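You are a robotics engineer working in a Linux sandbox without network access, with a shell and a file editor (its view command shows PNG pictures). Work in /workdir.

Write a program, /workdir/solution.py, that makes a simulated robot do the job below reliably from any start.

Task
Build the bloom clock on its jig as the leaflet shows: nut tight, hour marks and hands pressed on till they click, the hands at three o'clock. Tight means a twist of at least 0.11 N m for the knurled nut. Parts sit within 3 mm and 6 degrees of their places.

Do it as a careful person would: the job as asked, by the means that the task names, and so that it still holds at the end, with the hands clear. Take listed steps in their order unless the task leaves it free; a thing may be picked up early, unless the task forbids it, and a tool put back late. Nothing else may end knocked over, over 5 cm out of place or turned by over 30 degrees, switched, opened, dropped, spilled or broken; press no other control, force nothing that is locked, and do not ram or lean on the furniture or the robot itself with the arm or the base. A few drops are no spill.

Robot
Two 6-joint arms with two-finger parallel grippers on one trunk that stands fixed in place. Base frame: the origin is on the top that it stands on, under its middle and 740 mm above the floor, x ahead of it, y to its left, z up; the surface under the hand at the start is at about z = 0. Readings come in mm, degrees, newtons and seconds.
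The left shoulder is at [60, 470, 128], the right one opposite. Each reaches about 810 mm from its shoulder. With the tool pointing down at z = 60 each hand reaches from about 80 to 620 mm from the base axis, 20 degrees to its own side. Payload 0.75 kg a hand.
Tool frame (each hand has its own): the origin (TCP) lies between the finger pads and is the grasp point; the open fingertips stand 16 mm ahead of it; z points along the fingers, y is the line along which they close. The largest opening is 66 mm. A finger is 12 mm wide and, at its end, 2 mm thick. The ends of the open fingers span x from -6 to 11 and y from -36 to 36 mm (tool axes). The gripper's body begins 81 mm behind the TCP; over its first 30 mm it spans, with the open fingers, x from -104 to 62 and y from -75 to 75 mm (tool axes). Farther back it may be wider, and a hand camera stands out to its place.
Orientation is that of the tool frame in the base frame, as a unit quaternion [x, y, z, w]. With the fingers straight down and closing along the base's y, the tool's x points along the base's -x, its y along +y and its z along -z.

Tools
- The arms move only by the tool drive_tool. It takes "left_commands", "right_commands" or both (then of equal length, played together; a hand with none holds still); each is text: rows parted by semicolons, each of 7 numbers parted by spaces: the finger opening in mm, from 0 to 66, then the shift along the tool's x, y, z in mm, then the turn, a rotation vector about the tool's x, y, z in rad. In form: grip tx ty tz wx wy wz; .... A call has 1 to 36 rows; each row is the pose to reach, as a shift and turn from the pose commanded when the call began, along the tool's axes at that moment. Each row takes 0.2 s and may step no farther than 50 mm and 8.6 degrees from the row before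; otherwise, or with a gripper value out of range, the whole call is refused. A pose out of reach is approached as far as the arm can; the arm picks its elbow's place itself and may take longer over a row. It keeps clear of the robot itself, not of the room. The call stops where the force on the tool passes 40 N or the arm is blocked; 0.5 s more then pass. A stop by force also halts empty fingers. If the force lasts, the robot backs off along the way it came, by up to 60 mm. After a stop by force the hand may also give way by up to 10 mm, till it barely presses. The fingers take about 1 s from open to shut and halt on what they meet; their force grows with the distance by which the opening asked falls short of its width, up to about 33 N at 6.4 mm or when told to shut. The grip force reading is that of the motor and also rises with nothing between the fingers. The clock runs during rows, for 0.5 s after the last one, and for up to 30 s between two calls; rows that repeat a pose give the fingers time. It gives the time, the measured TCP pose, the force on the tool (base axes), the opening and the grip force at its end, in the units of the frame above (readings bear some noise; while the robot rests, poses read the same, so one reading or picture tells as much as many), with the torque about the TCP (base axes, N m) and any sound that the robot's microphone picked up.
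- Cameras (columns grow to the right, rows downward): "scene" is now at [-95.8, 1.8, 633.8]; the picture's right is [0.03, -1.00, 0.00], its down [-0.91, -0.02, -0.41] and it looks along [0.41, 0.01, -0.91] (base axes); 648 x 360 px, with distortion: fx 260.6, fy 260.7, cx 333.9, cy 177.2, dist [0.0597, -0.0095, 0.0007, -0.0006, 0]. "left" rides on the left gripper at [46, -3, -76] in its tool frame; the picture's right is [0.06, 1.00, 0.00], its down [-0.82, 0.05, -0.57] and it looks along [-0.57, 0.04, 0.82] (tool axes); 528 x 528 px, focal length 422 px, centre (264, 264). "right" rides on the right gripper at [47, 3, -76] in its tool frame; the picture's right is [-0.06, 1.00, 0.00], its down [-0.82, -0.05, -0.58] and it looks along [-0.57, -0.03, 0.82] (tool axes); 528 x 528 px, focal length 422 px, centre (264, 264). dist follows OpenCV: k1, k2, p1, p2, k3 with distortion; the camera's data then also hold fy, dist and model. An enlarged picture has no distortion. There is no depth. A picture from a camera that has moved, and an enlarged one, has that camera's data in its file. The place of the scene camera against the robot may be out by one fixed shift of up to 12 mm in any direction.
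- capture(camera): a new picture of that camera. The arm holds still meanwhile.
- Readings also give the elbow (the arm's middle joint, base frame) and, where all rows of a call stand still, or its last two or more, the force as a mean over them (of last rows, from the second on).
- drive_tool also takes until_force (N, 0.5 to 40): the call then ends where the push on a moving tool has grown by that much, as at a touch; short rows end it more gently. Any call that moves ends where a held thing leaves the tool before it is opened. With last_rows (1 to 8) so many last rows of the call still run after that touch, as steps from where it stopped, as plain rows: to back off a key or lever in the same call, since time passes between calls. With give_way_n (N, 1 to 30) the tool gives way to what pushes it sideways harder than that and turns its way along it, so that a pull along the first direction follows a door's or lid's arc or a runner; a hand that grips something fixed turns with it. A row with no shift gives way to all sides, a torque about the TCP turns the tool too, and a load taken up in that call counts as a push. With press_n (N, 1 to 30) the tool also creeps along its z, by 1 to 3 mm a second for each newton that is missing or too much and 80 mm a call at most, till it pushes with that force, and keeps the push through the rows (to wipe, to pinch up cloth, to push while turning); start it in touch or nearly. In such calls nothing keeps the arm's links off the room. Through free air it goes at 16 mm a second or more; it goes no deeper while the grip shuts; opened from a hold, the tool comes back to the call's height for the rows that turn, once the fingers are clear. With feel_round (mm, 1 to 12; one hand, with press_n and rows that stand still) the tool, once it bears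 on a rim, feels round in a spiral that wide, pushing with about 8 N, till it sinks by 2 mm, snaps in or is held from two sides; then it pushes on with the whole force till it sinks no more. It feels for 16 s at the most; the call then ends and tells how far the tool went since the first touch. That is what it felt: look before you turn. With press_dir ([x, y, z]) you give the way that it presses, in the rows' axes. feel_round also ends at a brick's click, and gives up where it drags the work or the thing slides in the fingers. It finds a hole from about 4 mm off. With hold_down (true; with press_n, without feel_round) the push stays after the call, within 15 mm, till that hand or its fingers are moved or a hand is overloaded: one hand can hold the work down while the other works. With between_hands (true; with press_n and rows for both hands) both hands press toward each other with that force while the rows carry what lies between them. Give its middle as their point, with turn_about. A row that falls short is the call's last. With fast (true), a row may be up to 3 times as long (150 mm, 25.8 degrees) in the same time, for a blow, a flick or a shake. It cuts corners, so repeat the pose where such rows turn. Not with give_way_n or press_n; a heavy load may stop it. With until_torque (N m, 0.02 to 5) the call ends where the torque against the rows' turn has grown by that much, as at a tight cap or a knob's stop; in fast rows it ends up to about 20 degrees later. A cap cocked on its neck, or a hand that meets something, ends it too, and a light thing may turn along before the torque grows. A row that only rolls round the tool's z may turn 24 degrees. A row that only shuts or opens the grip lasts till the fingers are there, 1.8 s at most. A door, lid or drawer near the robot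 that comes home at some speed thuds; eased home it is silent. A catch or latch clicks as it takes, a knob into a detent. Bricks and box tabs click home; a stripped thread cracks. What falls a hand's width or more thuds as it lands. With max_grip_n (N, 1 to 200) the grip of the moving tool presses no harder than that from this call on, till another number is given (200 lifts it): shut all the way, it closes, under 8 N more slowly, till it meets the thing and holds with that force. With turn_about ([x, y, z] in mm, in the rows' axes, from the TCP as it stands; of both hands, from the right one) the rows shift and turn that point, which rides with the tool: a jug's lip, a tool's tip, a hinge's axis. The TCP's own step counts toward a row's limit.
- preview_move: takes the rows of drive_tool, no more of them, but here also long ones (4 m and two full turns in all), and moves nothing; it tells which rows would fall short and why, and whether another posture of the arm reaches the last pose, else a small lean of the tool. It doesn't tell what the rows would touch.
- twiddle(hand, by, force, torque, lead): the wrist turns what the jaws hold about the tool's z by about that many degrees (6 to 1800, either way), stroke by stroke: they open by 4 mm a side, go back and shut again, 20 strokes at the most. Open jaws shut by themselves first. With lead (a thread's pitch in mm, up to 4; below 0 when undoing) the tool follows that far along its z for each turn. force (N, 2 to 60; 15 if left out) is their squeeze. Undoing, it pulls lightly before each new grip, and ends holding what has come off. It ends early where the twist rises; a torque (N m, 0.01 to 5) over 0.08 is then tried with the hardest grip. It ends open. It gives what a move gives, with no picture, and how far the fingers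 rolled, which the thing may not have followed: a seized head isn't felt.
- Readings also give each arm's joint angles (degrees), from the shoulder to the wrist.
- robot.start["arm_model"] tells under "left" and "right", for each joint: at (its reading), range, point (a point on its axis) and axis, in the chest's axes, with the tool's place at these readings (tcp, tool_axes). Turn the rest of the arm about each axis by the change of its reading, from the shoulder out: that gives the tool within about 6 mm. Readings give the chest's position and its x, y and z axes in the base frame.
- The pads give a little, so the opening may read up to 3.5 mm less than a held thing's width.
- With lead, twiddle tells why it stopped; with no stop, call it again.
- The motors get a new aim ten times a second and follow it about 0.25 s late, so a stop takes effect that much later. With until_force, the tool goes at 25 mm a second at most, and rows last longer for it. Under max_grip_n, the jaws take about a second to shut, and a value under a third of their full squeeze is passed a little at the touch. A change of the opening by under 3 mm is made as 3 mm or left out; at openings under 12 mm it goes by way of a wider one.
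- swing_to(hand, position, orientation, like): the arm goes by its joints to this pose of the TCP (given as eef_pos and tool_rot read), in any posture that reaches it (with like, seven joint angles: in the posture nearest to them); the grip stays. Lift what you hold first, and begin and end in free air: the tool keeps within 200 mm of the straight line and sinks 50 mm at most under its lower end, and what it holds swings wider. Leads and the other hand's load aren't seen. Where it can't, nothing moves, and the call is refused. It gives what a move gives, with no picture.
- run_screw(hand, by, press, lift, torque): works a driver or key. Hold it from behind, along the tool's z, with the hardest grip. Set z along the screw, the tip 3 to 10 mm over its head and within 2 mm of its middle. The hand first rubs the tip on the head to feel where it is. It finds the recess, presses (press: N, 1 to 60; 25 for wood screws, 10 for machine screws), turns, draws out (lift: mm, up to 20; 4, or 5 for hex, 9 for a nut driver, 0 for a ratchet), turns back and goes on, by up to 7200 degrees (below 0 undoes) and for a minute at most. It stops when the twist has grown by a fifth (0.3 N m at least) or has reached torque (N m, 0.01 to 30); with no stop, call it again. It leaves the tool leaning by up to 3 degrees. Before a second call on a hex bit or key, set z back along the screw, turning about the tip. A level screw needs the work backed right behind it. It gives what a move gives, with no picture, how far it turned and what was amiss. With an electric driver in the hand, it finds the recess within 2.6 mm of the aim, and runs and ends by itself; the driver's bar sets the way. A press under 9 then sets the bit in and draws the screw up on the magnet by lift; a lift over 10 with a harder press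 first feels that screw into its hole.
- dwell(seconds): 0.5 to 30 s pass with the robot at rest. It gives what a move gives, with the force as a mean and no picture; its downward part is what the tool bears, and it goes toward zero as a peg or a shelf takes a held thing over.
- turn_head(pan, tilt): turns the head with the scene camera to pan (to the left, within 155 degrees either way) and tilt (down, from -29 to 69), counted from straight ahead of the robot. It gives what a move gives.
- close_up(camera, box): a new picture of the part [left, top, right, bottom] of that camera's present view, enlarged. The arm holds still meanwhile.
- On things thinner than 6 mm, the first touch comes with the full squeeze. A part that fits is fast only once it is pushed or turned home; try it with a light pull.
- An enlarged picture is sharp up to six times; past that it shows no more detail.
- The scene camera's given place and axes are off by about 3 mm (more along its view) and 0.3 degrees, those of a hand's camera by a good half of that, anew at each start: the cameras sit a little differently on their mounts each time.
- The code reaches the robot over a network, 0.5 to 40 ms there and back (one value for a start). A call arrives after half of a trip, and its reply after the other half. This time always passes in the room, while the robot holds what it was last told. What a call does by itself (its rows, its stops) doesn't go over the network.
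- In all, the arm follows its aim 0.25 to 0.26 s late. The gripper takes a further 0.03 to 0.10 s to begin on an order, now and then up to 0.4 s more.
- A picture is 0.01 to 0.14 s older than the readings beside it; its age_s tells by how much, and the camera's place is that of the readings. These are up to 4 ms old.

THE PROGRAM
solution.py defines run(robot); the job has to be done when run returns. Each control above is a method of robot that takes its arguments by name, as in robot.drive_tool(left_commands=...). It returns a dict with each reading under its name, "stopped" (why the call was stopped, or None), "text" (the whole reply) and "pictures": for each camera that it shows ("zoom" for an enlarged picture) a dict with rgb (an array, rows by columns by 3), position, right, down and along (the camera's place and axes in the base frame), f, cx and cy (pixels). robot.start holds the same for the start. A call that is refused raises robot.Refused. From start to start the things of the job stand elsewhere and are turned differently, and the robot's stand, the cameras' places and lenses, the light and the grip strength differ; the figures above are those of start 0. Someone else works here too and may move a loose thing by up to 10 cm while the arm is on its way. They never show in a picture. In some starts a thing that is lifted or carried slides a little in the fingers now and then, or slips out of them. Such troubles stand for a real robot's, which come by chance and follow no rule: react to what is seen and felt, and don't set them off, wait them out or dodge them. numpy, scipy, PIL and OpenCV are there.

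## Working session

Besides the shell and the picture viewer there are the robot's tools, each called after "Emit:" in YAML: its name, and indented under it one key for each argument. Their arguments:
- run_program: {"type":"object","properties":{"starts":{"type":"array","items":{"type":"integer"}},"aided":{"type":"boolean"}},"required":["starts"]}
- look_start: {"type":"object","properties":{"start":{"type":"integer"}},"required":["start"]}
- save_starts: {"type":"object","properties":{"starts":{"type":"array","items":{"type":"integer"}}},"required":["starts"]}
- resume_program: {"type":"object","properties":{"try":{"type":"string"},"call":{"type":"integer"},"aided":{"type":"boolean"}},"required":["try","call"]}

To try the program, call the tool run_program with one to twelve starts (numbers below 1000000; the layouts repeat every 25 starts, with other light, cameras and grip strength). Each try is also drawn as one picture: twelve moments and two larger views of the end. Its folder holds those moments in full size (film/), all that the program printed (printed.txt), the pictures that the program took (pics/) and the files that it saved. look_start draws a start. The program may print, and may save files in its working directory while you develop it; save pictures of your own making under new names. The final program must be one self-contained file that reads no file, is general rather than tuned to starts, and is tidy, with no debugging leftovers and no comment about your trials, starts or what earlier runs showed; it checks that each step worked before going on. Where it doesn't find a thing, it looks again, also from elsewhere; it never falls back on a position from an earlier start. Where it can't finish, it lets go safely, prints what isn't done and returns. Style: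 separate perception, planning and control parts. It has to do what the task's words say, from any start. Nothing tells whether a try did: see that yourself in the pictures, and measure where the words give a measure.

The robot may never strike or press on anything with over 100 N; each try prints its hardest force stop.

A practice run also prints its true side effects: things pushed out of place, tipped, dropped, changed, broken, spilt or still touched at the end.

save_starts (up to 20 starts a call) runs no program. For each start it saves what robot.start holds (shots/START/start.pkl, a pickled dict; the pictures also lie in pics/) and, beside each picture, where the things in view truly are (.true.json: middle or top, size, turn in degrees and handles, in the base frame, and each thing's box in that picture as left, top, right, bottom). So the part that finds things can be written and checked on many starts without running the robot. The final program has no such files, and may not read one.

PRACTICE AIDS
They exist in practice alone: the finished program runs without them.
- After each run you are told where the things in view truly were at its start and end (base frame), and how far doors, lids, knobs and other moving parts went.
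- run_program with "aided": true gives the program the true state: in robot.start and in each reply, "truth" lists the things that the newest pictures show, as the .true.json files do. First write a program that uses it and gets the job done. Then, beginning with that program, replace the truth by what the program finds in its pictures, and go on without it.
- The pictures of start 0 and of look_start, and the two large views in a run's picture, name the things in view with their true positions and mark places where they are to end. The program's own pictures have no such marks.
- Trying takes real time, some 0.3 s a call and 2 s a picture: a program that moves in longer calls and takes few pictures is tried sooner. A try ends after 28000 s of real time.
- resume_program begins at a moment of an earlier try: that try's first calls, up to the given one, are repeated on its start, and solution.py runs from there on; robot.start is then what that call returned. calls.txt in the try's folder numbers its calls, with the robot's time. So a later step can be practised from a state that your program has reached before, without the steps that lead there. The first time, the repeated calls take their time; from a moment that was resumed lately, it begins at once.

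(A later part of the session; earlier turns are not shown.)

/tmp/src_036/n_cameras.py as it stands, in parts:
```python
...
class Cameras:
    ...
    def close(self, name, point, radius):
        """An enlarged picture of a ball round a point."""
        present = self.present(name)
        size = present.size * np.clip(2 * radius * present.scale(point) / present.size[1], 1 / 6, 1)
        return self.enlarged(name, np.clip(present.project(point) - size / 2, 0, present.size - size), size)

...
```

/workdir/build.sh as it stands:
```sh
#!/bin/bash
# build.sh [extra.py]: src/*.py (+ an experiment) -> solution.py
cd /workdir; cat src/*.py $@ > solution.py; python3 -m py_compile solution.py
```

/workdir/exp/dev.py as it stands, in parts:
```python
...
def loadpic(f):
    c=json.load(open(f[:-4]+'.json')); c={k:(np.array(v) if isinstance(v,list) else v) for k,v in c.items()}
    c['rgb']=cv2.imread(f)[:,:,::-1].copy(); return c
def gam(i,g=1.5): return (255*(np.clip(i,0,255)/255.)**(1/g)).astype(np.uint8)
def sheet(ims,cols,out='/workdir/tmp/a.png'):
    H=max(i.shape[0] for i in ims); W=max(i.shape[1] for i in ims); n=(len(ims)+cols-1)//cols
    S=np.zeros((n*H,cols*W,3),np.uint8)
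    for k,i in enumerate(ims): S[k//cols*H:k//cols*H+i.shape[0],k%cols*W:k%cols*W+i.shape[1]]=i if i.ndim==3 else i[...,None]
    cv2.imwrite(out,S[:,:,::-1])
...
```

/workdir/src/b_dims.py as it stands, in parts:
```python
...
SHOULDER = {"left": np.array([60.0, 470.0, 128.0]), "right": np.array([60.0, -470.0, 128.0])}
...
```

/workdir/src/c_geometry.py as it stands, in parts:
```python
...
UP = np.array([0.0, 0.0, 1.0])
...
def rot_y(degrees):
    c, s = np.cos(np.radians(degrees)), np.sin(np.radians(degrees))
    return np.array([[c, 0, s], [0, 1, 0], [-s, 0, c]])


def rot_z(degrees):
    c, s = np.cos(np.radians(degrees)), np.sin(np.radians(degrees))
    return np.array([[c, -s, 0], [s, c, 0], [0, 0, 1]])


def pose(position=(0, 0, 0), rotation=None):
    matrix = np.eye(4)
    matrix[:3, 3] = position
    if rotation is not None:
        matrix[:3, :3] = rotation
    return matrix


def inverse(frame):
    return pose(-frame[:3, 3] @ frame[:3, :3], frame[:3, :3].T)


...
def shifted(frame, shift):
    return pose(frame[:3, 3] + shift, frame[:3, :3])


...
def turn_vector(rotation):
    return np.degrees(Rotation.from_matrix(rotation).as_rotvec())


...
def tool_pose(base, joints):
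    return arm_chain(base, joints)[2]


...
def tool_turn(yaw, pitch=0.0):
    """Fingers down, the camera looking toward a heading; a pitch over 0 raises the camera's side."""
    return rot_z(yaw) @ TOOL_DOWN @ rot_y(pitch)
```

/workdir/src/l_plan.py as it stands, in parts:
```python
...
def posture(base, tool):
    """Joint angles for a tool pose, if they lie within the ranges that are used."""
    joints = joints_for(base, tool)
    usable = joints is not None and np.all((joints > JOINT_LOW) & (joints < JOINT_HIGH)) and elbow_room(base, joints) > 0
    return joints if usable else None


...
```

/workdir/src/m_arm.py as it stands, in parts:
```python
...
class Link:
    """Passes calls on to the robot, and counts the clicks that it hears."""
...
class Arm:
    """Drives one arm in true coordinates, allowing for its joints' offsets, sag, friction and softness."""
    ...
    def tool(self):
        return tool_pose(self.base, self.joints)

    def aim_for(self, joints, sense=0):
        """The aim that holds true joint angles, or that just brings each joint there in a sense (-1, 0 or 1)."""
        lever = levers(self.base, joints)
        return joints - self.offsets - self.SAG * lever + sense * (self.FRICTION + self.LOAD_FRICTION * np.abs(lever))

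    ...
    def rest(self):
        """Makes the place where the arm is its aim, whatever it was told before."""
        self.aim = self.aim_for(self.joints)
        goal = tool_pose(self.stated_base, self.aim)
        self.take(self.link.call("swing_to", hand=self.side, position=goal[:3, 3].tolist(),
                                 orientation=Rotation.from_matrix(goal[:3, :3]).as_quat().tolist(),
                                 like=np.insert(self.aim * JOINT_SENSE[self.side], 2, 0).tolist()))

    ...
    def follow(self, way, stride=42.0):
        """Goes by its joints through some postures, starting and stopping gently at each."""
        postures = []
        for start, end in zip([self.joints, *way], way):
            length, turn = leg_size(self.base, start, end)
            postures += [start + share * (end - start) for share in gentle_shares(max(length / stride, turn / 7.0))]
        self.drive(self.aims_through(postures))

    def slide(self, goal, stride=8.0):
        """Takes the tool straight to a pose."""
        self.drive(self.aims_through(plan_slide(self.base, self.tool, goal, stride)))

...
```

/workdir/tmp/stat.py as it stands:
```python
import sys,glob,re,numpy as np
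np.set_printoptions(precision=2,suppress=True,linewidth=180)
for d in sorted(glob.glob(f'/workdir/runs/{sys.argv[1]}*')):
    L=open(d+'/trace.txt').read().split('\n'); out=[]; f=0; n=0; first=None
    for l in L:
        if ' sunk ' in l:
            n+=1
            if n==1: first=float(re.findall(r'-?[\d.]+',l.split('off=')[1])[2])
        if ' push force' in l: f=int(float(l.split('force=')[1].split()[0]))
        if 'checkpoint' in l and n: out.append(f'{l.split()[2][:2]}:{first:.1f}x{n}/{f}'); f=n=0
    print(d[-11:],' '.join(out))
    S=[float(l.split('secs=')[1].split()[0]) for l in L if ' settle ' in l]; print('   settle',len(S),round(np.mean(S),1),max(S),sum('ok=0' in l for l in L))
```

```bash
cd /workdir && cut -c1-330 runs/039_start0/prev.txt | head -70
```

```text
== z=17 rel=0 lean=0 dirz=[ 0.  0. -1.]
right hand would fall short: row 15, 16, 17, 18 (row 15: the arm would meet the robot's body; short by 8.0 mm and 0.0 degrees; no clear posture reaches the last pose from here)
== z=17 rel=0 lean=15 dirz=[-0.23 -0.11 -0.97]
right hand would fall short: row 16, 17, 18 (row 16: the arm would meet the robot's body; short by 4.0 mm and 0.0 degrees; no clear posture reaches the last pose from here)
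== z=17 rel=0 lean=30 dirz=[-0.45 -0.21 -0.87]
right hand would fall short: row 17, 18 (row 17: the arm would meet the robot's body; short by 9.0 mm and 0.0 degrees; no clear posture reaches the last pose from here)
== z=17 rel=45 lean=0 dirz=[ 0.  0. -1.]
right hand would fall short: row 11, 12, 13, 14, 15, 16, 17, 18 (row 11: the arm would meet the robot's body; short by 7.0 mm and 0.0 degrees; no clear posture reaches the last pose from here)
== z=17 rel=45 lean=15 dirz=[-0.23 -0.11 -0.97]
right hand would fall short: row 13, 14, 15, 16, 17, 18 (row 13: the arm would meet the robot's body; short by 12.0 mm and 0.0 degrees; no clear posture reaches the last pose from here)
== z=17 rel=45 lean=30 dirz=[-0.45 -0.21 -0.87]
right hand would fall short: row 14, 15, 16, 17, 18 (row 14: the arm would meet the robot's body; short by 9.0 mm and 0.0 degrees; no clear posture reaches the last pose from here)
== z=17 rel=90 lean=0 dirz=[ 0.  0. -1.]
right hand would fall short: row 11, 12, 13, 14, 15, 16, 17, 18 (row 11: the arm would meet the robot's body; short by 7.0 mm and 0.0 degrees; no clear posture reaches the last pose from here)
== z=17 rel=90 lean=15 dirz=[-0.23 -0.11 -0.97]
right hand would fall short: row 12, 13, 14, 15, 16, 17, 18 (row 12: the arm would meet the robot's body; short by 4.0 mm and 0.0 degrees; no clear posture reaches the last pose from here)
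== z=17 rel=90 lean=30 dirz=[-0.45 -0.21 -0.87]
right hand would fall short: row 13, 14, 15, 16, 17, 18 (row 13: the arm would meet the robot's body; short by 4.0 mm and 0.0 degrees; no clear posture reaches the last pose from here)
== z=17 rel=135 lean=0 dirz=[ 0.  0. -1.]
right hand would fall short: row 12, 13, 14, 15, 16, 17, 18 (row 12: the arm would meet the robot's body; short by 11.0 mm and 0.0 degrees; no clear posture reaches the last pose from here)
== z=17 rel=135 lean=15 dirz=[-0.23 -0.11 -0.97]
right hand would fall short: row 13, 14, 15, 16, 17, 18 (row 13: the arm would meet the robot's body; short by 6.0 mm and 0.0 degrees; no clear posture reaches the last pose from here)
== z=17 rel=135 lean=30 dirz=[-0.45 -0.21 -0.87]
right hand would fall short: row 15, 16, 17, 18 (row 15: the arm would meet the robot's body; short by 10.0 mm and 0.0 degrees; no clear posture reaches the last pose from here)
== z=17 rel=165 lean=0 dirz=[ 0.  0. -1.]
right hand would fall short: row 1, 2, 3, 4, 5, 6, 7, 8, 9, 10, 11, 12, 13, 14, 15, 16, 17, 18 (row 1: joint 6 at its end (1 is at the shoulder); short by 14.0 mm and 18.0 degrees; no clear posture reaches the last pose from here)
== z=17 rel=165 lean=15 dirz=[-0.23 -0.11 -0.97]
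right hand would fall short: row 1, 2, 3, 4, 5, 6, 7, 8, 9, 10, 11, 12, 13, 14, 15, 16, 17, 18 (row 1: joint 6 at its end (1 is at the shoulder); short by 16.0 mm and 20.0 degrees; no clear posture reaches the last pose from here)
== z=17 rel=165 lean=30 dirz=[-0.45 -0.21 -0.87]
right hand would fall short: row 1, 2, 3, 4, 5, 6, 7, 8, 9, 10, 11, 12, 13, 14, 15, 16, 17, 18 (row 1: joint 6 at its end (1 is at the shoulder); short by 16.0 mm and 20.0 degrees; no clear posture reaches the last pose from here)
== z=35 rel=0 lean=0 dirz=[ 0.  0. -1.]
right hand would fall short: row 15, 16, 17, 18 (row 15: the arm would meet the robot's body; short by 6.0 mm and 0.0 degrees; no clear posture reaches the last pose from here)
== z=35 rel=0 lean=15 dirz=[-0.23 -0.11 -0.97]
right hand would fall short: row 16, 17, 18 (row 16: the arm would meet the robot's body; short by 5.0 mm and 0.0 degrees; no clear posture reaches the last pose from here)
== z=35 rel=0 lean=30 dirz=[-0.45 -0.21 -0.87]
right hand would fall short: row 16, 17, 18 (row 16: the arm would meet the robot's body; short by 5.0 mm and 0.0 degrees; no clear posture reaches the last pose from here)
== z=35 rel=45 lean=0 dirz=[ 0.  0. -1.]
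right hand would fall short: row 11, 12, 13, 14, 15, 16, 17, 18 (row 11: the arm would meet the robot's body; short by 7.0 mm and 0.0 degrees; no clear posture reaches the last pose from here)
== z=35 rel=45 lean=15 dirz=[-0.23 -0.11 -0.97]
right hand would fall short: row 13, 14, 15, 16, 17, 18 (row 13: the arm would meet the robot's body; short by 7.0 mm and 0.0 degrees; no clear posture reaches the last pose from here)
== z=35 rel=45 lean=30 dirz=[-0.45 -0.21 -0.87]
right hand would fall short: row 14, 15, 16, 17, 18 (row 14: the arm would meet the robot's body; short by 13.0 mm and 0.0 degrees; no clear posture reaches the last pose from here)
== z=35 rel=90 lean=0 dirz=[ 0.  0. -1.]
right hand would fall short: row 11, 12, 13, 14, 15, 16, 17, 18 (row 11: the arm would meet the robot's body; short by 6.0 mm and 0.0 degrees; no clear posture reaches the last pose from here)
== z=35 rel=90 lean=15 dirz=[-0.23 -0.11 -0.97]
right hand would fall short: row 12, 13, 14, 15, 16, 17, 18 (row 12: the arm would meet the robot's body; short by 4.0 mm and 0.0 degrees; no clear posture reaches the last pose from here)
== z=35 rel=90 lean=30 dirz=[-0.45 -0.21 -0.87]
right hand would fall short: row 13, 14, 15, 16, 17, 18 (row 13: the arm would meet the robot's body; short by 6.0 mm and 0.0 degrees; no clear posture reaches the last pose from here)
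== z=35 rel=135 lean=0 dirz=[ 0.  0. -1.]
right hand would fall short: row 12, 13, 14, 15, 16, 17, 18 (row 12: the arm would meet the robot's body; short by 10.0 mm and 0.0 degrees; no clear posture reaches the last pose from here)
== z=35 rel=135 lean=15 dirz=[-0.23 -0.11 -0.97]
right hand would fall short: row 13, 14, 15, 16, 17, 18 (row 13: the arm would meet the robot's body; short by 4.0 mm and 0.0 degrees; no clear posture reaches the last pose from here)
== z=35 rel=135 lean=30 dirz=[-0.45 -0.21 -0.87]
right hand would fall short: row 15, 16, 17, 18 (row 15: the arm would meet the robot's body; short by 13.0 mm and 0.0 degrees; no clear posture reaches the last pose from here)
== z=35 rel=165 lean=0 dirz=[ 0.  0. -1.]
right hand would fall short: row 1, 2, 3, 4, 5, 6, 7, 8, 9, 10, 11, 12, 13, 14, 15, 16, 17, 18 (row 1: joint 6 at its end (1 is at the shoulder); short by 13.0 mm and 18.0 degrees; no clear posture reaches the last pose from here)
== z=35 rel=165 lean=15 dirz=[-0.23 -0.11 -0.97]
right hand would fall short: row 1, 2, 3, 4, 5, 6, 7, 8, 9, 10, 11, 12, 13, 14, 15, 16, 17, 18 (row 1: joint 6 at its end (1 is at the shoulder); short by 14.0 mm and 20.0 degrees; no clear posture reaches the last pose from here)
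== z=35 rel=165 lean=30 dirz=[-0.45 -0.21 -0.87]
right hand would fall short: row 1, 2, 3, 4, 5, 6, 7, 8, 9, 10, 11, 12, 13, 14, 15, 16, 17, 18 (row 1: joint 6 at its end (1 is at the shoulder); short by 14.0 mm and 20.0 degrees; no clear posture reaches the last pose from here)
```

```bash
cd /workdir && cat > exp/e18.py <<'E'
def trace(*a,**k): pass
def run(robot):
    L=Link(robot); a=Arm(L,'right'); a.rest()
    out=open('prev.txt','w')
    way=25; turn=tool_turn(way+60)
    def at(r,z): return pose(SHOULDER['right']*[1,1,0]+rot_z(way)@[r,0,z],turn)
    a.follow([posture(a.base,at(240,130))]); a.slide(at(210,50))
    out.write(a.reply['text']+'\n'+str(list(a.reply))+'\n')
    for r in (185,172,165):
        a.slide(at(r,50)); out.write(f'--- {r} lag {a.aim-a.aim_for(a.joints)}\n'+a.reply['text']+'\n')
    t=a.reply['time']; a.rest(); out.write(f'--- rest {a.reply["time"]-t} lag {a.aim-a.aim_for(a.joints)}\n'+a.reply['text']+'\n')
    a.slide(at(220,60))
    for k in range(4):
        t=a.reply['time']; p=a.tool[:3,3]; a.rest(); out.write(f'--- rest {a.reply["time"]-t} {a.tool[:3,3]-p} lag {a.aim-a.aim_for(a.joints)}\n')
    here=tool_pose(a.stated_base,a.aim)
    def row(t):
        s=inverse(here)@t; return " ".join(f"{v:.5f}" for v in (30,*s[:3,3],*np.radians(turn_vector(s[:3,:3]))))
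    for z in (17,60,100,140,180,220):
      for rel in (0,20,60,-60,120):
        for lean in ((0,-20,45) if z==17 else (0,)):
            rs=list(range(260,60,-6))
            turn=rot_z(way)@rot_y(lean)@rot_z(-way)@tool_turn(way+rel)
            ts=[pose(SHOULDER['right']*[1,1,0]+rot_z(way)@[r,0,z],turn) for r in rs]
            ts=[shifted(ts[0],100*UP)]+ts
            r=robot.preview_move(right_commands="; ".join(map(row,ts)))['text']
            k=int(r.split('(row ')[1].split(':')[0]) if '(row ' in r else None
            out.write(f'z={z} rel={rel} lean={lean} r={k and rs[max(k-2,0)]} {r[r.find("(row"):][:100]}\n')
    out.close()
E
./build.sh exp/e18.py
```

```text
(no output)
```

Emit:
run_program:
  starts: [1]

```text
start 1: the program ran to its end; ended at 19 s after 52 calls; force stops 0; side effects: none; picture: runs/040_start1/film.png
truly, at the start (base frame, mm): clock movement middle [36.0, -197.0, 25.0], turned -160.0 degrees; rubber washer middle [353.0, -357.0, 23.0], turned -90.0 degrees; painted clock face middle [205.0, 142.0, 48.0], turned -56.0 degrees; knurled nut middle [173.0, -243.0, 5.0], turned 27.0 degrees; large hour mark middle [447.0, -119.0, 7.0], turned -62.0 degrees; small hour mark middle [262.0, -184.0, 7.0], turned -146.0 degrees; small hour mark middle [317.0, -247.0, 14.0], turned -90.0 degrees; large hour mark middle [445.0, -179.0, 7.0], turned -120.0 degrees; small hour mark middle [317.0, -283.0, 14.0], turned -90.0 degrees; small hour mark middle [317.0, -319.0, 14.0], turned -90.0 degrees; large hour mark middle [460.0, -295.0, 7.0], turned 121.0 degrees; small hour mark middle [465.0, -82.0, 7.0], turned -26.0 degrees; small hour mark middle [455.0, -256.0, 7.0], turned 30.0 degrees; large hour mark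 middle [562.0, -337.0, 7.0], turned -180.0 degrees; small hour mark middle [353.0, -283.0, 14.0], turned -90.0 degrees; small hour mark middle [463.0, -350.0, 7.0], turned 152.0 degrees
truly, at the end (base frame, mm): clock movement middle [36.0, -197.0, 25.0], turned -160.0 degrees; painted clock face middle [205.0, 142.0, 48.0], turned -56.0 degrees; knurled nut middle [173.0, -243.0, 5.0], turned 27.0 degrees; large hour mark middle [447.0, -119.0, 7.0], turned -62.0 degrees; small hour mark middle [262.0, -184.0, 7.0], turned -146.0 degrees; small hour mark middle [317.0, -247.0, 14.0], turned -90.0 degrees; large hour mark middle [445.0, -179.0, 7.0], turned -120.0 degrees; small hour mark middle [317.0, -283.0, 14.0], turned -90.0 degrees; small hour mark middle [317.0, -319.0, 14.0], turned -90.0 degrees; large hour mark middle [460.0, -295.0, 7.0], turned 121.0 degrees; small hour mark middle [465.0, -82.0, 7.0], turned -26.0 degrees; small hour mark middle [455.0, -256.0, 7.0], turned 30.0 degrees; large hour mark middle [562.0, -337.0, 7.0], turned -180.0 degrees; small hour mark middle [353.0, -283.0, 14.0], turned -90.0 degrees; small hour mark middle [463.0, -350.0, 7.0], turned 152.0 degrees; hour hand middle [84.0, -278.0, 4.0], turned -109.0 degrees
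```

```bash
cd /workdir && grep -v "^left\|^chest\|^head\|^time\|right_tool_rot\|right_ft\|right_open\|right_grasp\|right_elbow" runs/040_start1/prev.txt | cut -c1-200 | sed 's/the arm would meet the robot.s body/BODY/; s/; no clear.*//'
```

```text
right_eef_pos: [249.3, -382.6, 50.3]
right_wrist_force: [-1.7, -2.8, -4.1]
right_joint angles: [24.9, -16.7, 0.0, 144.2, -0.2, 52.6, -60.0]
right joints allow a turn about the tool's z of: [230.0, -110.0]
--- 185 lag [-0.28960043 -0.32806341  0.15914327 -0.05188507 -0.0817066  -0.20272261]
right_eef_pos: [227.5, -390.7, 49.6]
right_wrist_force: [3.0, 2.6, -2.7]
right_joint angles: [25.3, -21.5, 0.0, 148.3, -0.1, 53.4, -59.7]
right joints allow a turn about the tool's z of: [230.0, -110.0]
--- 172 lag [ 0.0724959  -0.66707147  0.36295291  0.04302567  0.20236902  0.1033929 ]
right_eef_pos: [218.0, -396.7, 49.5]
right_wrist_force: [9.0, 5.0, -3.4]
right_joint angles: [24.9, -24.0, 0.0, 150.1, -0.1, 54.0, -60.2]
right joints allow a turn about the tool's z of: [120.0, 0.0]
--- 165 lag [ 0.07459601 -2.2468117   1.4662863   0.04302284  0.70083455  0.10550344]
right_eef_pos: [217.8, -396.8, 49.5]
right_wrist_force: [8.7, 4.4, -3.7]
right_joint angles: [24.9, -24.0, 0.0, 150.2, -0.1, 54.0, -60.2]
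right hand out of reach, approached as far as the arm can: row 2 (row 2: BODY; short by 5.0 mm and 0.0 degrees)
right joints allow a turn about the tool's z of: [120.0, 0.0]
--- rest 0.6999999999999993 lag [ 0.10128387 -0.10126535  0.04917907 -0.09196848 -0.09159948  0.15509848]
right_eef_pos: [217.7, -396.9, 49.4]
right_wrist_force: [3.9, 3.0, -3.1]
right_joint angles: [24.9, -24.0, 0.0, 150.2, -0.1, 54.0, -60.2]
--- rest 0.8000000000000007 [ 7.00000000e-01 -5.68434189e-14  1.00000000e-01] lag [ 0.10853655 -0.03516926  0.05624286 -0.04212848  0.08982726  0.13267861]
--- rest 0.6999999999999993 [ 1.70530257e-13  5.68434189e-14 -1.00000000e-01] lag [-0.06811643  0.08476424 -0.10050051  0.09233462  0.15860203 -0.1211894 ]
--- rest 0.6999999999999993 [ 1.00000000e-01 -5.68434189e-14 -1.13686838e-13] lag [ 1.10558917e-02 -1.77911395e-02  1.62057846e-02 -3.20125048e-05
  1.90030551e-03  1.10718027e-02]
--- rest 0.6999999999999993 [0. 0. 0.] lag [0. 0. 0. 0. 0. 0.]
z=17 rel=0 lean=0 r=128 (row 24: BODY; short by 9.0 mm and 0.0 degrees
z=17 rel=0 lean=-20 r=200 (row 12: BODY; short by 5.0 mm and 0.0 degrees
z=17 rel=0 lean=45 r=110 (row 27: BODY; short by 3.0 mm and 0.0 degrees
z=17 rel=20 lean=0 r=146 (row 21: BODY; short by 8.0 mm and 0.0 degrees
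z=17 rel=20 lean=-20 r=194 (row 13: BODY; short by 8.0 mm and 0.0 degrees
z=17 rel=20 lean=45 r=122 (row 25: BODY; short by 8.0 mm and 0.0 degrees
z=17 rel=60 lean=0 r=176 (row 16: BODY; short by 6.0 mm and 0.0 degrees
z=17 rel=60 lean=-20 r=212 (row 10: BODY; short by 5.0 mm and 0.0 degrees
z=17 rel=60 lean=45 r=146 (row 21: BODY; short by 5.0 mm and 0.0 degrees
z=17 rel=-60 lean=0 r=176 (row 16: BODY; short by 4.0 mm and 0.0 degrees
z=17 rel=-60 lean=-20 r=206 (row 11: BODY; short by 4.0 mm and 0.0 degrees
z=17 rel=-60 lean=45 r=146 (row 21: BODY; short by 4.0 mm and 0.0 degrees
z=17 rel=120 lean=0 r=176 (row 16: BODY; short by 4.0 mm and 0.0 degrees
z=17 rel=120 lean=-20 r=212 (row 10: BODY; short by 4.0 mm and 0.0 degrees
z=17 rel=120 lean=45 r=140 (row 22: BODY; short by 4.0 mm and 0.0 degrees
z=60 rel=0 lean=0 r=122 (row 25: BODY; short by 5.0 mm and 0.0 degrees
z=60 rel=20 lean=0 r=134 (row 23: BODY; short by 7.0 mm and 0.0 degrees
z=60 rel=60 lean=0 r=164 (row 18: BODY; short by 6.0 mm and 0.0 degrees
z=60 rel=-60 lean=0 r=164 (row 18: BODY; short by 3.0 mm and 0.0 degrees
z=60 rel=120 lean=0 r=164 (row 18: BODY; short by 3.0 mm and 0.0 degrees
z=100 rel=0 lean=0 r=116 (row 26: BODY; short by 5.0 mm and 0.0 degrees
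z=100 rel=20 lean=0 r=128 (row 24: BODY; short by 6.0 mm and 0.0 degrees
z=100 rel=60 lean=0 r=146 (row 21: BODY; short by 6.0 mm and 0.0 degrees
z=100 rel=-60 lean=0 r=146 (row 21: BODY; short by 4.0 mm and 0.0 degrees
z=100 rel=120 lean=0 r=140 (row 22: BODY; short by 5.0 mm and 0.0 degrees
z=140 rel=0 lean=0 r=None h
z=140 rel=20 lean=0 r=None h
z=140 rel=60 lean=0 r=62 (row 35: BODY; short by 5.0 mm and 0.0 degrees
z=140 rel=-60 lean=0 r=68 (row 34: BODY; short by 4.0 mm and 0.0 degrees
z=140 rel=120 lean=0 r=62 (row 35: BODY; short by 6.0 mm and 0.0 degrees
z=180 rel=0 lean=0 r=None h
z=180 rel=20 lean=0 r=None h
z=180 rel=60 lean=0 r=None h
z=180 rel=-60 lean=0 r=None h
z=180 rel=120 lean=0 r=None h
z=220 rel=0 lean=0 r=None h
z=220 rel=20 lean=0 r=None h
z=220 rel=60 lean=0 r=None h
z=220 rel=-60 lean=0 r=None h
z=220 rel=120 lean=0 r=None h
```

```bash
cd /workdir
grep -n "checkpoint small mark 7" -A45 runs/038_start2/trace.txt | cut -c1-200; echo; grep -n "checkpoint small mark 2" -A60 runs/038_start8/trace.txt | cut -c1-200; grep -h " hole " runs/038*/trace.txt | awk '{print}' | sed 's/.*hole//' | awk -F'pitch=' '$2>22' 
```

```text
245:== checkpoint small mark 7 call 851 t=1032.4
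246-226 t=1036 survey n=[1. 0. 0. 0. 1. 1. 0.] board=[ 356.78 -285.94    0.16]
247-227 t=1036 awkward p=[ 273.   -263.28   14.  ] axis=[ 0.  0. -1.]
248-228 t=1052 hover small mark [ 273.22 -263.27   14.  ] tilt 180.0 [(0.95, 'sm', 180)] d=[0.21 0.01 0.  ] [0. 0. 0.] lean=39.79 pitch=140.0
249-229 t=1055 settle ok=1.0 secs=1.1 miss=[0.13 0.21 0.61]
250-230 t=1056 gripped opening=11.8 off=[-0.29 -0.3   0.55]
251-231 t=1059 held small mark [ 273.1  -264.08   40.04] tilt 179.7 [(1.0, 'sm', 180)] d=[-0.3  -0.14 -0.53] [ 0.09  0.02 -0.  ]
252-232 t=1065 held small mark [ 216.37 -356.69   25.54] tilt 90.2 [(1.0, 'sm', 90)] d=[-0.07  0.07  0.01] [-0.01 -0.09 -0.  ]
253-233 t=1077 survey n=[1. 0. 0. 0. 1. 1. 0.] board=[ 356.81 -285.95    0.17]
254-234 t=1083 examine small mark [ 203.12 -349.6     6.5 ] tilt 90.3 [(1.0, 'sm', 90), (0.41, 'sm', 0), (0.51, 'sm', 52), (0.54, 'sm', 180), ('free', 1.0, 1.0, (-0.3))] d=[-5.11  4.39  6.5 ] [ 35.08 
255-235 t=1093 hover small mark [ 203.5  -349.52    6.5 ] tilt 90.3 [(1.0, 'sm', 90)] d=[0.38 0.08 0.  ] [ 0.07 -0.03 -0.  ] lean=40.34 pitch=50.0
256-236 t=1096 settle ok=1.0 secs=1.1 miss=[ 0.1  -0.52  0.35]
257-237 t=1097 gripped opening=11.5 off=[-0.06  0.5   0.41]
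258-238 t=1099 held small mark [ 204.47 -349.78   32.96] tilt 90.0 [(1.0, 'sm', 90)] d=[ 0.04  0.28 -0.53] [-0.18 -0.32  0.  ]
259-239 t=1106 held small mark [376.44  -5.15  79.13] tilt 0.0 [(1.0, 'sm', 0)] d=[ 0.09 -0.   -0.01] [ 0.02 -0.1  -0.  ]
260-240 t=1106 TROUBLE why=an hour's hole is not to be seen
261-241 t=1109 held small mark [376.72  -5.27 121.75] tilt 0.1 [(1.0, 'sm', 0)] d=[-0.07  0.03  0.02] [ 0.12 -0.03  0.  ]
262-242 t=1111 held small mark [376.26  -4.96  79.93] tilt 0.1 [(1.0, 'sm', 0)] d=[ 0.08 -0.03 -0.03] [-0.05  0.01 -0.  ]
263-243 t=1111 TROUBLE why=an hour's hole is not to be seen
264-244 t=1113 held small mark [376.11  -5.32 122.26] tilt 0.2 [(1.0, 'sm', 0)] d=[-0.09  0.04  0.03] [ 0.09 -0.04  0.  ]
265-245 t=1115 held small mark [375.86  -4.45  79.43] tilt 0.3 [(1.0, 'sm', 0)] d=[ 0.09 -0.03 -0.03] [-0.04  0.03 -0.  ]
266-246 t=1115 TROUBLE why=an hour's hole is not to be seen
267-247 t=1117 held small mark [375.42  -4.45 122.05] tilt 0.2 [(1.0, 'sm', 0)] d=[-0.07  0.04  0.02] [ 0.11 -0.01 -0.  ]
268-248 t=1119 held small mark [375.4   -5.24  79.3 ] tilt 0.2 [(1.0, 'sm', 0)] d=[ 0.05 -0.02 -0.02] [-0.02  0.02 -0.  ]
269-249 t=1119 TROUBLE why=an hour's hole is not to be seen
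270-250 t=1122 held small mark [375.17  -5.31 121.99] tilt 0.2 [(0.98, 'sm', 0)] d=[-0.03  0.04  0.01] [ 0.11 -0.02  0.  ]
271-251 t=1124 held small mark [375.28  -4.12  80.4 ] tilt 0.3 [(1.0, 'sm', 0)] d=[ 0.05 -0.03 -0.02] [-0.11  0.    0.  ]
272-252 t=1124 TROUBLE why=an hour's hole is not to be seen

162:== checkpoint small mark 2 call 649 t=810.2
163-148 t=814 survey n=[6. 0. 0. 0. 1. 1. 0.] board=[ 348.63 -286.27   -0.43]
164-149 t=817 examine small mark [ 286.12 -310.42    6.5 ] tilt 90.1 [(1.0, 'sm', 90), (0.4, 'sm', 45), (0.51, 'sm', 47), (1.0, 'sm', 90), ('free', 1.0, 0.99, (-0.7))] d=[ 9.15 -1.62  6.5 ] [-127.07  
165-150 t=825 hover small mark [ 286.45 -310.04    6.5 ] tilt 90.2 [(1.0, 'sm', 90)] d=[0.33 0.38 0.  ] [-0.09  0.06  0.  ] lean=39.83 pitch=50.0
166-151 t=836 settle ok=1.0 secs=9.1 miss=[-0.11 -0.27  0.12]
167-152 t=837 gripped opening=11.5 off=[-0.42 -0.62 -0.25]
168-153 t=840 held small mark [ 286.99 -310.09   34.79] tilt 89.8 [(1.0, 'sm', 90)] d=[ 0.44  0.04 -0.12] [ 1.03 -0.54 -0.  ]
169-154 t=849 held small mark [385.16 -29.2   80.59] tilt 0.3 [(1.0, 'sm', 0)] d=[ 0.09 -0.02 -0.05] [0.   0.03 0.  ]
170-155 t=849 TROUBLE why=an hour's hole is not to be seen
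171-156 t=852 held small mark [385.98 -29.4  122.72] tilt 0.4 [(1.0, 'sm', 0)] d=[ 0.13 -0.04 -0.02] [ 0.02 -0.24 -0.  ]
172-157 t=853 held small mark [384.3  -29.88  81.45] tilt 0.4 [(1.0, 'sm', 0)] d=[-0.15  0.05  0.03] [ 0.04  0.2  -0.  ]
173-158 t=853 TROUBLE why=an hour's hole is not to be seen
174-159 t=856 held small mark [384.99 -30.25 124.62] tilt 0.2 [(1.0, 'sm', 0)] d=[ 0.16 -0.06 -0.05] [-0.01 -0.11 -0.  ]
175-160 t=858 held small mark [384.57 -30.07  79.54] tilt 0.4 [(1.0, 'sm', 0)] d=[-0.12  0.05  0.03] [-0.01  0.12  0.  ]
176-161 t=858 TROUBLE why=an hour's hole is not to be seen
177-162 t=860 held small mark [384.85 -29.79 119.34] tilt 0.1 [(1.0, 'sm', 0)] d=[ 0.13 -0.05 -0.04] [-0.06 -0.13  0.  ]
178-163 t=862 held small mark [385.17 -31.46  79.21] tilt 0.3 [(1.0, 'sm', 0)] d=[-0.18  0.07  0.06] [ 0.08  0.15 -0.  ]
179-164 t=862 TROUBLE why=an hour's hole is not to be seen
180-165 t=864 held small mark [385.25 -32.82 124.66] tilt 0.8 [(1.0, 'sm', 1)] d=[ 0.04 -0.01 -0.  ] [ 0.14 -0.05 -0.  ]
181-166 t=866 held small mark [384.24 -31.96  77.01] tilt 0.2 [(1.0, 'sm', 0)] d=[-0.04  0.02  0.01] [-0.1   0.02  0.  ]
182-167 t=866 hole hour=11.0 d=[-0.86  0.46 -0.38] pitch=50.34
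183-168 t=872 settle ok=1.0 secs=3.4 miss=[-0.01 -0.05  0.52]
184-169 t=873 sunk off=[0.43 0.17 4.11]
185-170 t=877 sunk off=[0.94 0.59 3.83]
186-171 t=881 sunk off=[0.96 0.61 3.8 ]
187-172 t=885 sunk off=[1.08 0.53 3.77]
188-173 t=889 sunk off=[0.9  0.26 3.8 ]
189-174 t=889 TROUBLE why=the small mark does not go into its place
 hour=10.0 d=[-0.71 -1.01 -0.01] pitch=49.66
 hour=4.0 d=[ 0.67 -1.    0.08] pitch=53.96
 hour=9.0 d=[-0.4  -0.28 -0.05] pitch=39.72
 hour=8.0 d=[-0.57 -0.18 -0.  ] pitch=31.3
 hour=4.0 d=[-0.03 -0.63  0.03] pitch=53.83
 hour=9.0 d=[-0.55 -0.86 -0.15] pitch=24.45
 hour=11.0 d=[-0.86  0.46 -0.38] pitch=50.34
```

```bash
cd /workdir && ls runs/038_start2/pics | tail -n 6; ls runs/038_start8/pics | tail -n 14; grep -n "close_up" runs/038_start8/calls.txt | tail -n 6; tail -n 12 runs/038_start8/drive.txt | cut -c1-200
```

```text
975_zoom.json
975_zoom.png
977_zoom.json
977_zoom.png
978_zoom.json
978_zoom.png
742_zoom.json
742_zoom.png
744_zoom.json
744_zoom.png
746_zoom.json
746_zoom.png
747_zoom.json
747_zoom.png
749_zoom.json
749_zoom.png
751_zoom.json
751_zoom.png
752_zoom.json
752_zoom.png
698:698 860.1 s close_up
700:700 861.8 s close_up
701:701 861.8 s close_up
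703:703 864.2 s close_up
705:705 866.0 s close_up
706:706 866.1 s close_up
861.7 r n=5 [376.64 -29.5  103.07] q=[ 70.3  36.   74.2 -52.8  72.8 104.2] F=[4.1 8.2 0.2] op=11.5 gf=32.9  
864.2 r n=9 [376.56 -30.97 148.5 ] q=[ 70.2  32.8  70.9 -51.6  76.7  99.3] F=[-1.3 -3.  -1. ] op=11.5 gf=33.0  
866.0 r n=6 [375.79 -29.8  100.87] q=[ 70.4  36.3  74.2 -52.7  73.  104. ] F=[ 0.9  3.  -0.7] op=11.5 gf=32.7  
868.1 r n=7 [358.37 -24.67  90.09] q=[ 72.5  37.   75.2 -52.9  73.6 106.9] F=[-1.1 -5.1 -1.3] op=11.5 gf=33.1  
869.2 r n=3 [358.82 -23.37  90.26] q=[ 72.4  37.   75.1 -52.9  73.3 106.9] F=[1.8 3.8 0.6] op=11.5 gf=33.3  
870.3 r n=3 [357.16 -21.62  89.32] q=[ 72.7  36.9  75.5 -53.1  72.7 107.2] F=[ 2.9 11.4  1.3] op=11.5 gf=33.1  
871.5 r n=3 [358.38 -22.68  87.92] q=[ 72.5  36.9  75.7 -53.2  72.5 107.2] F=[ 0.3  0.3 -1.7] op=11.5 gf=33.5  
873.0 r n=5 [358.76 -22.55  87.53] q=[ 72.5  37.   75.8 -53.4  72.4 107.2] F=[ -4.7 -12.    4.1] op=11.5 gf=33.1  
876.9 r n=17 [359.1  -22.06  87.19] q=[ 72.6  37.2  75.7 -53.8  72.5 107.4] F=[-2.2 -1.1  7.6] op=11.5 gf=33.2  
880.9 r n=17 [358.95 -21.87  87.08] q=[ 72.7  37.4  75.5 -54.3  72.9 107.4] F=[ -6.3 -10.5   7.2] op=11.5 gf=32.8  
884.8 r n=17 [358.89 -21.77  86.96] q=[ 72.9  37.6  75.5 -54.8  73.2 107.3] F=[-2.7  0.3  9.1] op=11.5 gf=32.1  
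888.9 r n=18 [358.54 -21.97  86.92] q=[ 73.   37.7  75.7 -55.2  73.3 107.6] F=[-2.2  1.6  9.2] op=11.5 gf=32.9  
```

```bash
cd /workdir && ls runs/038_start2/pics | wc -l; python3 - <<'E'
exec(open('/workdir/exp/dev.py').read())
fs=['038_start2/pics/977','038_start2/pics/978','038_start8/pics/747','038_start8/pics/751','038_start8/pics/752']
ims=[cv2.resize(gam(loadpic(f'runs/{f}_zoom.png')['rgb'],1.3),(400,400)) for f in fs]
im=cv2.imread(sorted(glob.glob('runs/038_start8/film/*'))[-1])[:,:,::-1]; print(sorted(glob.glob('runs/038_start8/film/*'))[-3:])
sheet(ims,3)
E
```

```text
874
['runs/038_start8/film/09_684s.png', 'runs/038_start8/film/10_768s.png', 'runs/038_start8/film/11_889s.png']
```

View /workdir/tmp/a.png

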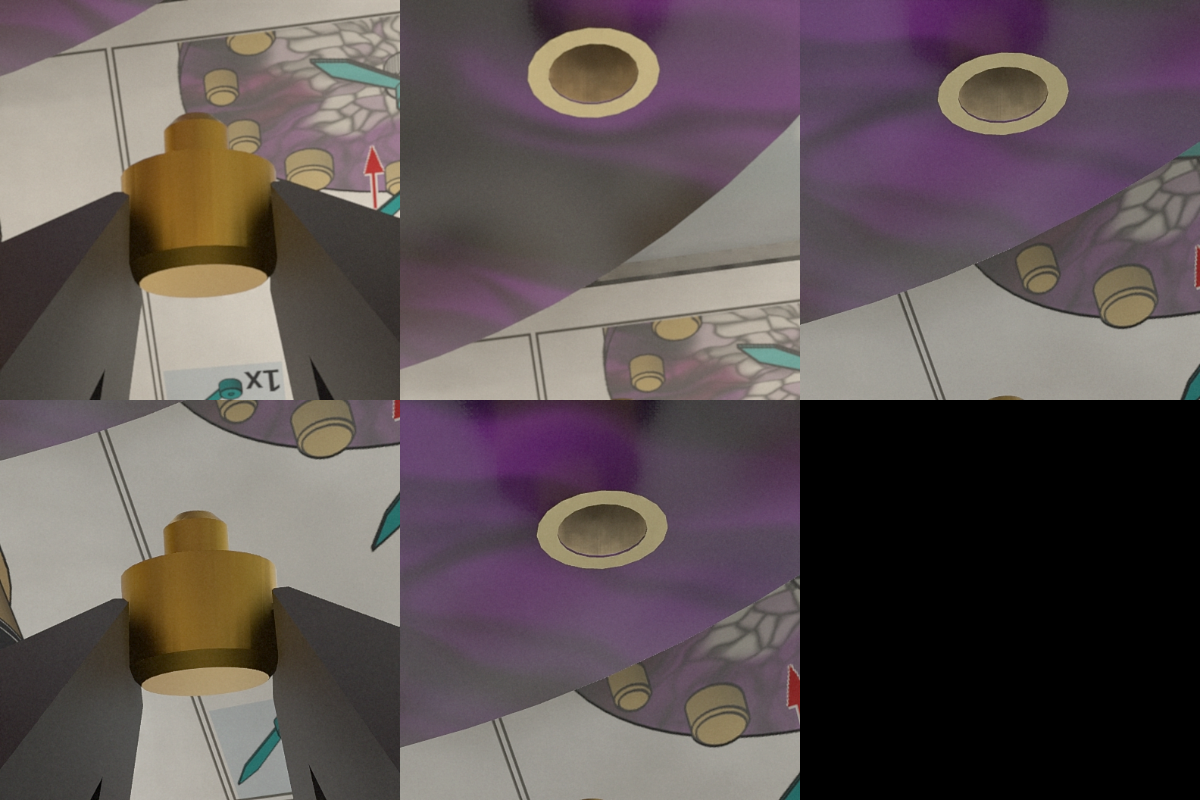

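```bash
cd /workdir && python3 tmp/stat.py 038; grep -n "checkpoint hour hand" -B16 -A30 runs/038_start7/trace.txt | cut -c1-190; grep -h "^.\{0,12\} face p=" runs/038*/trace.txt; grep -h " face " runs/038_start2/trace.txt | cut -c1-150
```

```text
/038_start0 mo:1.1x1/0 wa:1.2x1/0 nu:6.7x1/0 la:1.0x1/10 la:1.0x1/15 la:1.1x1/10 la:1.4x1/10 sm:1.0x1/10 sm:1.2x1/10 sm:1.3x1/10 sm:1.4x1/10 sm:0.9x1/10 sm:1.4x1/10 sm:1.5x1/10 sm:1.9x1/15 ho:1.1x1/15
   settle 47 3.5 18.0 1
/038_start1 mo:0.6x1/0 wa:1.1x1/0 nu:6.2x1/0 la:0.9x1/10 la:0.8x1/15 la:1.0x1/10 la:1.1x1/10 sm:4.0x2/10 sm:3.9x2/10 sm:1.4x1/10 sm:3.9x2/15 sm:1.1x1/10 sm:1.3x1/10 sm:1.3x1/15 sm:1.4x1/10 ho:1.4x1/10 mi:1.0x1/10
   settle 45 3.3 10.3 0
/038_start2 mo:-0.0x1/0 wa:3.0x2/0 nu:6.5x1/0 la:0.6x1/10 la:4.6x6/10 la:0.7x1/10 la:0.9x1/10 sm:4.2x3/10 sm:0.6x1/10 sm:0.8x1/10 sm:0.9x1/10 sm:3.0x2/15 sm:0.7x1/10 sm:0.7x1/10
   settle 42 3.7 12.7 0
/038_start3 mo:0.1x1/0 wa:1.7x2/0 nu:6.5x1/0 la:-0.8x1/10 la:1.0x1/10 la:1.6x1/10 la:0.8x1/10 sm:1.4x1/10 sm:1.0x1/10 sm:1.2x1/10 sm:1.8x1/10 sm:1.0x1/15 sm:1.1x1/10 sm:0.9x1/10 sm:1.0x1/10 ho:1.3x1/10 mi:0.5x1/10
   settle 45 3.3 13.5 0
/038_start5 mo:11.9x6/0 wa:6.3x6/0 nu:6.4x1/0 la:0.9x1/10 la:-0.5x1/10 la:1.3x1/10 la:4.2x3/0 sm:0.8x1/10 sm:1.2x1/15 sm:1.0x1/10 sm:0.8x1/10 sm:1.0x1/10 sm:0.8x1/10 sm:1.3x1/10 sm:1.0x1/10 ho:1.2x1/10 mi:0.3x3/10
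   settle 51 3.1 10.1 0
/038_start6 mo:0.8x1/0 wa:0.2x1/0 nu:6.3x1/0 la:0.7x1/10 la:1.1x1/10 la:0.8x1/15 la:1.0x1/15 sm:1.3x1/10 sm:1.3x1/10 sm:0.7x1/10 sm:0.9x1/10 sm:1.8x1/10 sm:1.4x1/10 sm:1.3x1/10 sm:1.3x1/15 ho:0.6x1/10 mi:0.2x1/10
   settle 45 4.3 13.7 0
/038_start7 mo:0.8x1/0 wa:0.8x1/0 nu:6.3x1/0 la:0.9x1/10 la:0.7x1/10 la:1.0x1/10 la:1.1x1/10 sm:1.9x1/15 sm:0.7x1/10 sm:1.3x1/10 sm:0.7x1/10 sm:3.6x2/10 sm:1.0x1/10 sm:1.1x1/10 sm:4.0x3/10 ho:4.4x5/15
   settle 48 5.2 18.5 6
/038_start8 mo:0.2x1/0 wa:-0.7x1/0 nu:6.2x1/0 la:1.0x1/15 la:0.2x1/10 la:0.8x1/10 la:0.9x1/15 sm:0.8x1/10 sm:1.2x1/10
   settle 30 4.6 11.4 0
251-230 t=1071 settle ok=0.0 secs=18.1 miss=[ 1.37  0.58 -5.  ]
252-231 t=1073 sunk off=[-0.54 -1.73  4.39]
253-232 t=1077 sunk off=[-0.23 -1.58  3.73]
254-233 t=1081 sunk off=[ 0.44 -1.5   2.47]
255-234 t=1085 sunk off=[ 0.41 -1.73  2.31]
256-235 t=1089 sunk off=[ 0.48 -1.75  2.05]
257-236 t=1089 held hour hand [ 357.38 -111.04   76.35] tilt 8.1 [0.76, 0.86] d=[ 0.23  1.2  -0.7 ] [ 1.63 13.74  4.07]
258-237 t=1092 push force=10.0 F=[-7.4 -8.6 -0.3] p=[ 356.67 -111.43   76.59]
259-238 t=1095 push force=15.0 F=[-5.1 -6.5 -3.1] p=[ 356.54 -111.76   76.63]
260-239 t=1097 push force=20.0 F=[-5.4 -7.  -3.4] p=[ 356.76 -111.57   75.79]
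261-240 t=1097 pushed off=[ 0.1  -1.08  0.79] clicks=0.0
262-241 t=1107 seated hour hand [ 356.67 -111.06   75.26] tilt 0.0 [(0.91, 'ho', 0), (0.91, 'ho', 0), (0.91, 'ho', 0), (0.91, 'ho', 0)] d=[ 0.   -0.57  0.26] [0.   0.   3.09]
263-242 t=1113 settle ok=1.0 secs=1.1 miss=[-0.1  -0.33 -8.84]
264-243 t=1115 tap off=[-0.83 -1.35  0.84] opening=6.0
265-244 t=1118 push force=15.0 F=[-6.1 -7.9 -0.9] p=[ 355.44 -112.99   83.28]
266-245 t=1122 seated hour hand [ 356.48 -110.94   74.28] tilt 0.0 [(0.93, 'ho', 0), (0.92, 'ho', 0), (0.93, 'ho', 0), (0.92, 'ho', 0)] d=[-0.18 -0.45 -0.72] [0.   0.   2.98]
267:== checkpoint hour hand call 937 t=1123.5
268-246 t=1126 survey n=[0. 0. 0. 0. 0. 1. 0.] board=[ 401.99 -333.97   -0.33]
269-247 t=1130 examine minute hand [ 203.63 -477.16    0.  ] tilt 0.0 [(0.97, 'mi', 0), (0.96, 'mi', 0), (0.96, 'mi', 0), (0.97, 'mi', 0), ('free', 0.97, 0.95, (-0.9))] d=[0.02 0.85 0.  ] [0
270-248 t=1135 hover minute hand [ 203.6  -477.09    0.  ] tilt 0.0 [(0.94, 'mi', 0)] d=[-0.02  0.07  0.  ] [ 0.    0.   -0.02] lean=9.73 pitch=10.0
271-249 t=1155 settle ok=0.0 secs=18.3 miss=[ 2.45  1.8  -4.77]
272-250 t=1156 gripped opening=0.0 off=[ 2.5  -0.71 -5.44]
273-251 t=1159 TROUBLE why=the minute hand is not between the fingers
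274-252 t=1166 survey n=[0. 0. 0. 0. 0. 1. 0.] board=[ 402.05 -333.95   -0.3 ]
275-253 t=1169 examine minute hand [ 203.15 -483.38    0.  ] tilt 0.0 [(0.93, 'mi', 0), (0.93, 'mi', 0), (0.93, 'mi', 0), (0.94, 'mi', 0), ('free', 0.94, 0.91, (-0.9))] d=[-0.54  0.36  0.  ]
276-254 t=1174 hover minute hand [ 203.42 -483.3     0.  ] tilt 0.0 [(0.9, 'mi', 0)] d=[0.27 0.08 0.  ] [0.   0.   0.07] lean=10.13 pitch=10.0
277-255 t=1195 settle ok=0.0 secs=18.5 miss=[ 2.5   1.75 -4.71]
278-256 t=1198 TROUBLE why=an arm was stopped: stopped in row 2 (right hand): the force on the tool passed its limit at 56 N (the readings are from after the stop); the commanded pose is now
279-257 t=1204 survey n=[0. 0. 0. 0. 0. 1. 0.] board=[ 402.01 -333.95   -0.32]
280-258 t=1208 examine minute hand [ 207.73 -496.93    0.  ] tilt 0.0 [(0.91, 'mi', 0), (0.92, 'mi', 0), (0.93, 'mi', 0), (0.92, 'mi', 0), ('free', 0.93, 0.91, (-1.2))] d=[-0.67  0.72  0.  ]
281-259 t=1213 hover NONE minute hand [ 207.73 -496.93    0.  ] [(0.0, 'mi', 0)] lean=0.25 pitch=0.0
282-260 t=1213 TROUBLE why=the minute hand is no longer where it was
283-261 t=1218 survey n=[0. 0. 0. 0. 0. 1. 0.] board=[ 401.99 -333.96   -0.33]
284-262 t=1222 examine minute hand [ 184.66 -552.31    0.  ] tilt 0.0 [(0.89, 'mi', 0), (0.89, 'mi', 0), (0.9, 'mi', 0), (0.9, 'mi', 0), ('free', 0.9, 0.89, (-0.4))] d=[-0.24  0.68  0.  ] [0
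285-263 t=1225 hover minute hand [ 184.56 -552.37    0.  ] tilt 0.0 [(0.87, 'mi', 0)] d=[-0.1  -0.07  0.  ] [0.   0.   0.03] lean=10.26 pitch=10.0
286-264 t=1244 settle ok=0.0 secs=17.9 miss=[ 3.09 -1.16 -8.73]
287-265 t=1245 gripped opening=0.0 off=[ 3.95  1.68 -8.28]
288-266 t=1248 TROUBLE why=the minute hand is not between the fingers
289-267 t=1255 survey n=[0. 0. 0. 0. 0. 1. 0.] board=[ 401.98 -333.95   -0.33]
290-268 t=1259 examine minute hand [ 182.77 -547.16    0.  ] tilt 0.0 [(0.84, 'mi', 0), (0.85, 'mi', 0), (0.85, 'mi', 0), (0.85, 'mi', 0), ('free', 0.85, 0.88, (-0.8))] d=[-0.4   0.78  0.  ]
291-269 t=1265 hover minute hand [ 182.57 -547.41    0.  ] tilt 0.0 [(0.89, 'mi', 0)] d=[-0.2  -0.25  0.  ] [0.   0.   0.06] lean=19.33 pitch=18.0
292-270 t=1285 settle ok=0.0 secs=17.9 miss=[ 3.95 -1.23 -7.45]
293-271 t=1286 gripped opening=0.0 off=[ 5.24  2.2  -6.31]
294-272 t=1288 TROUBLE why=the minute hand is not between the fingers
 62 t=509 face p=[310.09 -57.41  65.05] yaw=0.36 m=[309.22 -58.12  40.  ]
 74 t=501 face p=[313.13 -60.87  64.99] yaw=-1.3 m=[311.64 -62.35  40.  ]
 77 t=526 face p=[313.55 -61.71  65.07] yaw=-6.33 m=[312.91 -62.53  40.  ]
 69 t=510 face p=[358.21 -58.27  65.02] yaw=1.6 m=[358.35 -59.88  40.  ]
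109 t=648 face p=[312.19 -60.56  64.99] yaw=-1.13 m=[310.67 -62.31  40.  ]
 68 t=500 face p=[ 357.83 -106.68   65.01] yaw=-2.03 m=[ 357.78 -107.87   40.  ]
 72 t=524 face p=[ 357.65 -110.11   65.02] yaw=-0.6 m=[ 356.87 -111.17   40.  ]
 73 t=560 face p=[303.57 -61.74  65.  ] yaw=-0.27 m=[303.13 -63.19  40.  ]
 26 t=227 face off=[-0.    0.02 -0.01] turn=[-0.01  0.02  0.  ] z=50.92
 27 t=241 face off=[-0.9   0.15 -0.62] turn=[ 0.91 -0.06 -0.36] z=124.38
 28 t=243 face off=[ 0.62 -0.54 -0.41] turn=[-0.57  0.18  0.  ] z=96.59
 29 t=245 face off=[-0.03  0.99  0.48] turn=[-0.05 -0.01 -0.14] z=97.48
 30 t=246 face off=[-0.61 -0.94 -0.57] turn=[ 0.53 -0.25  0.06] z=96.43
 31 t=248 face off=[-0.51 -0.87  0.59] turn=[ 0.25 -0.2  -0.11] z=97.59
 32 t=250 face off=[ 0.1  -0.01 -0.5 ] turn=[-0.26  0.04 -0.03] z=96.5
 33 t=252 face off=[0.92 0.57 0.41] turn=[-0.43  0.03  0.14] z=82.91
 34 t=254 face off=[ 0.11  0.69 -0.53] turn=[ 0.01 -0.1   0.05] z=81.97
 35 t=255 face off=[-0.25  0.07 -0.46] turn=[ 0.23 -0.18 -0.01] z=82.04
 36 t=265 face off=[ 0.64 -0.05  2.  ] turn=[-0.02  0.1  -0.04] z=65.5
== checkpoint face call 224 t=266.1
 77 t=526 face p=[313.55 -61.71  65.07] yaw=-6.33 m=[312.91 -62.53  40.  ]
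== checkpoint measuring the face call 373 t=527.0
```

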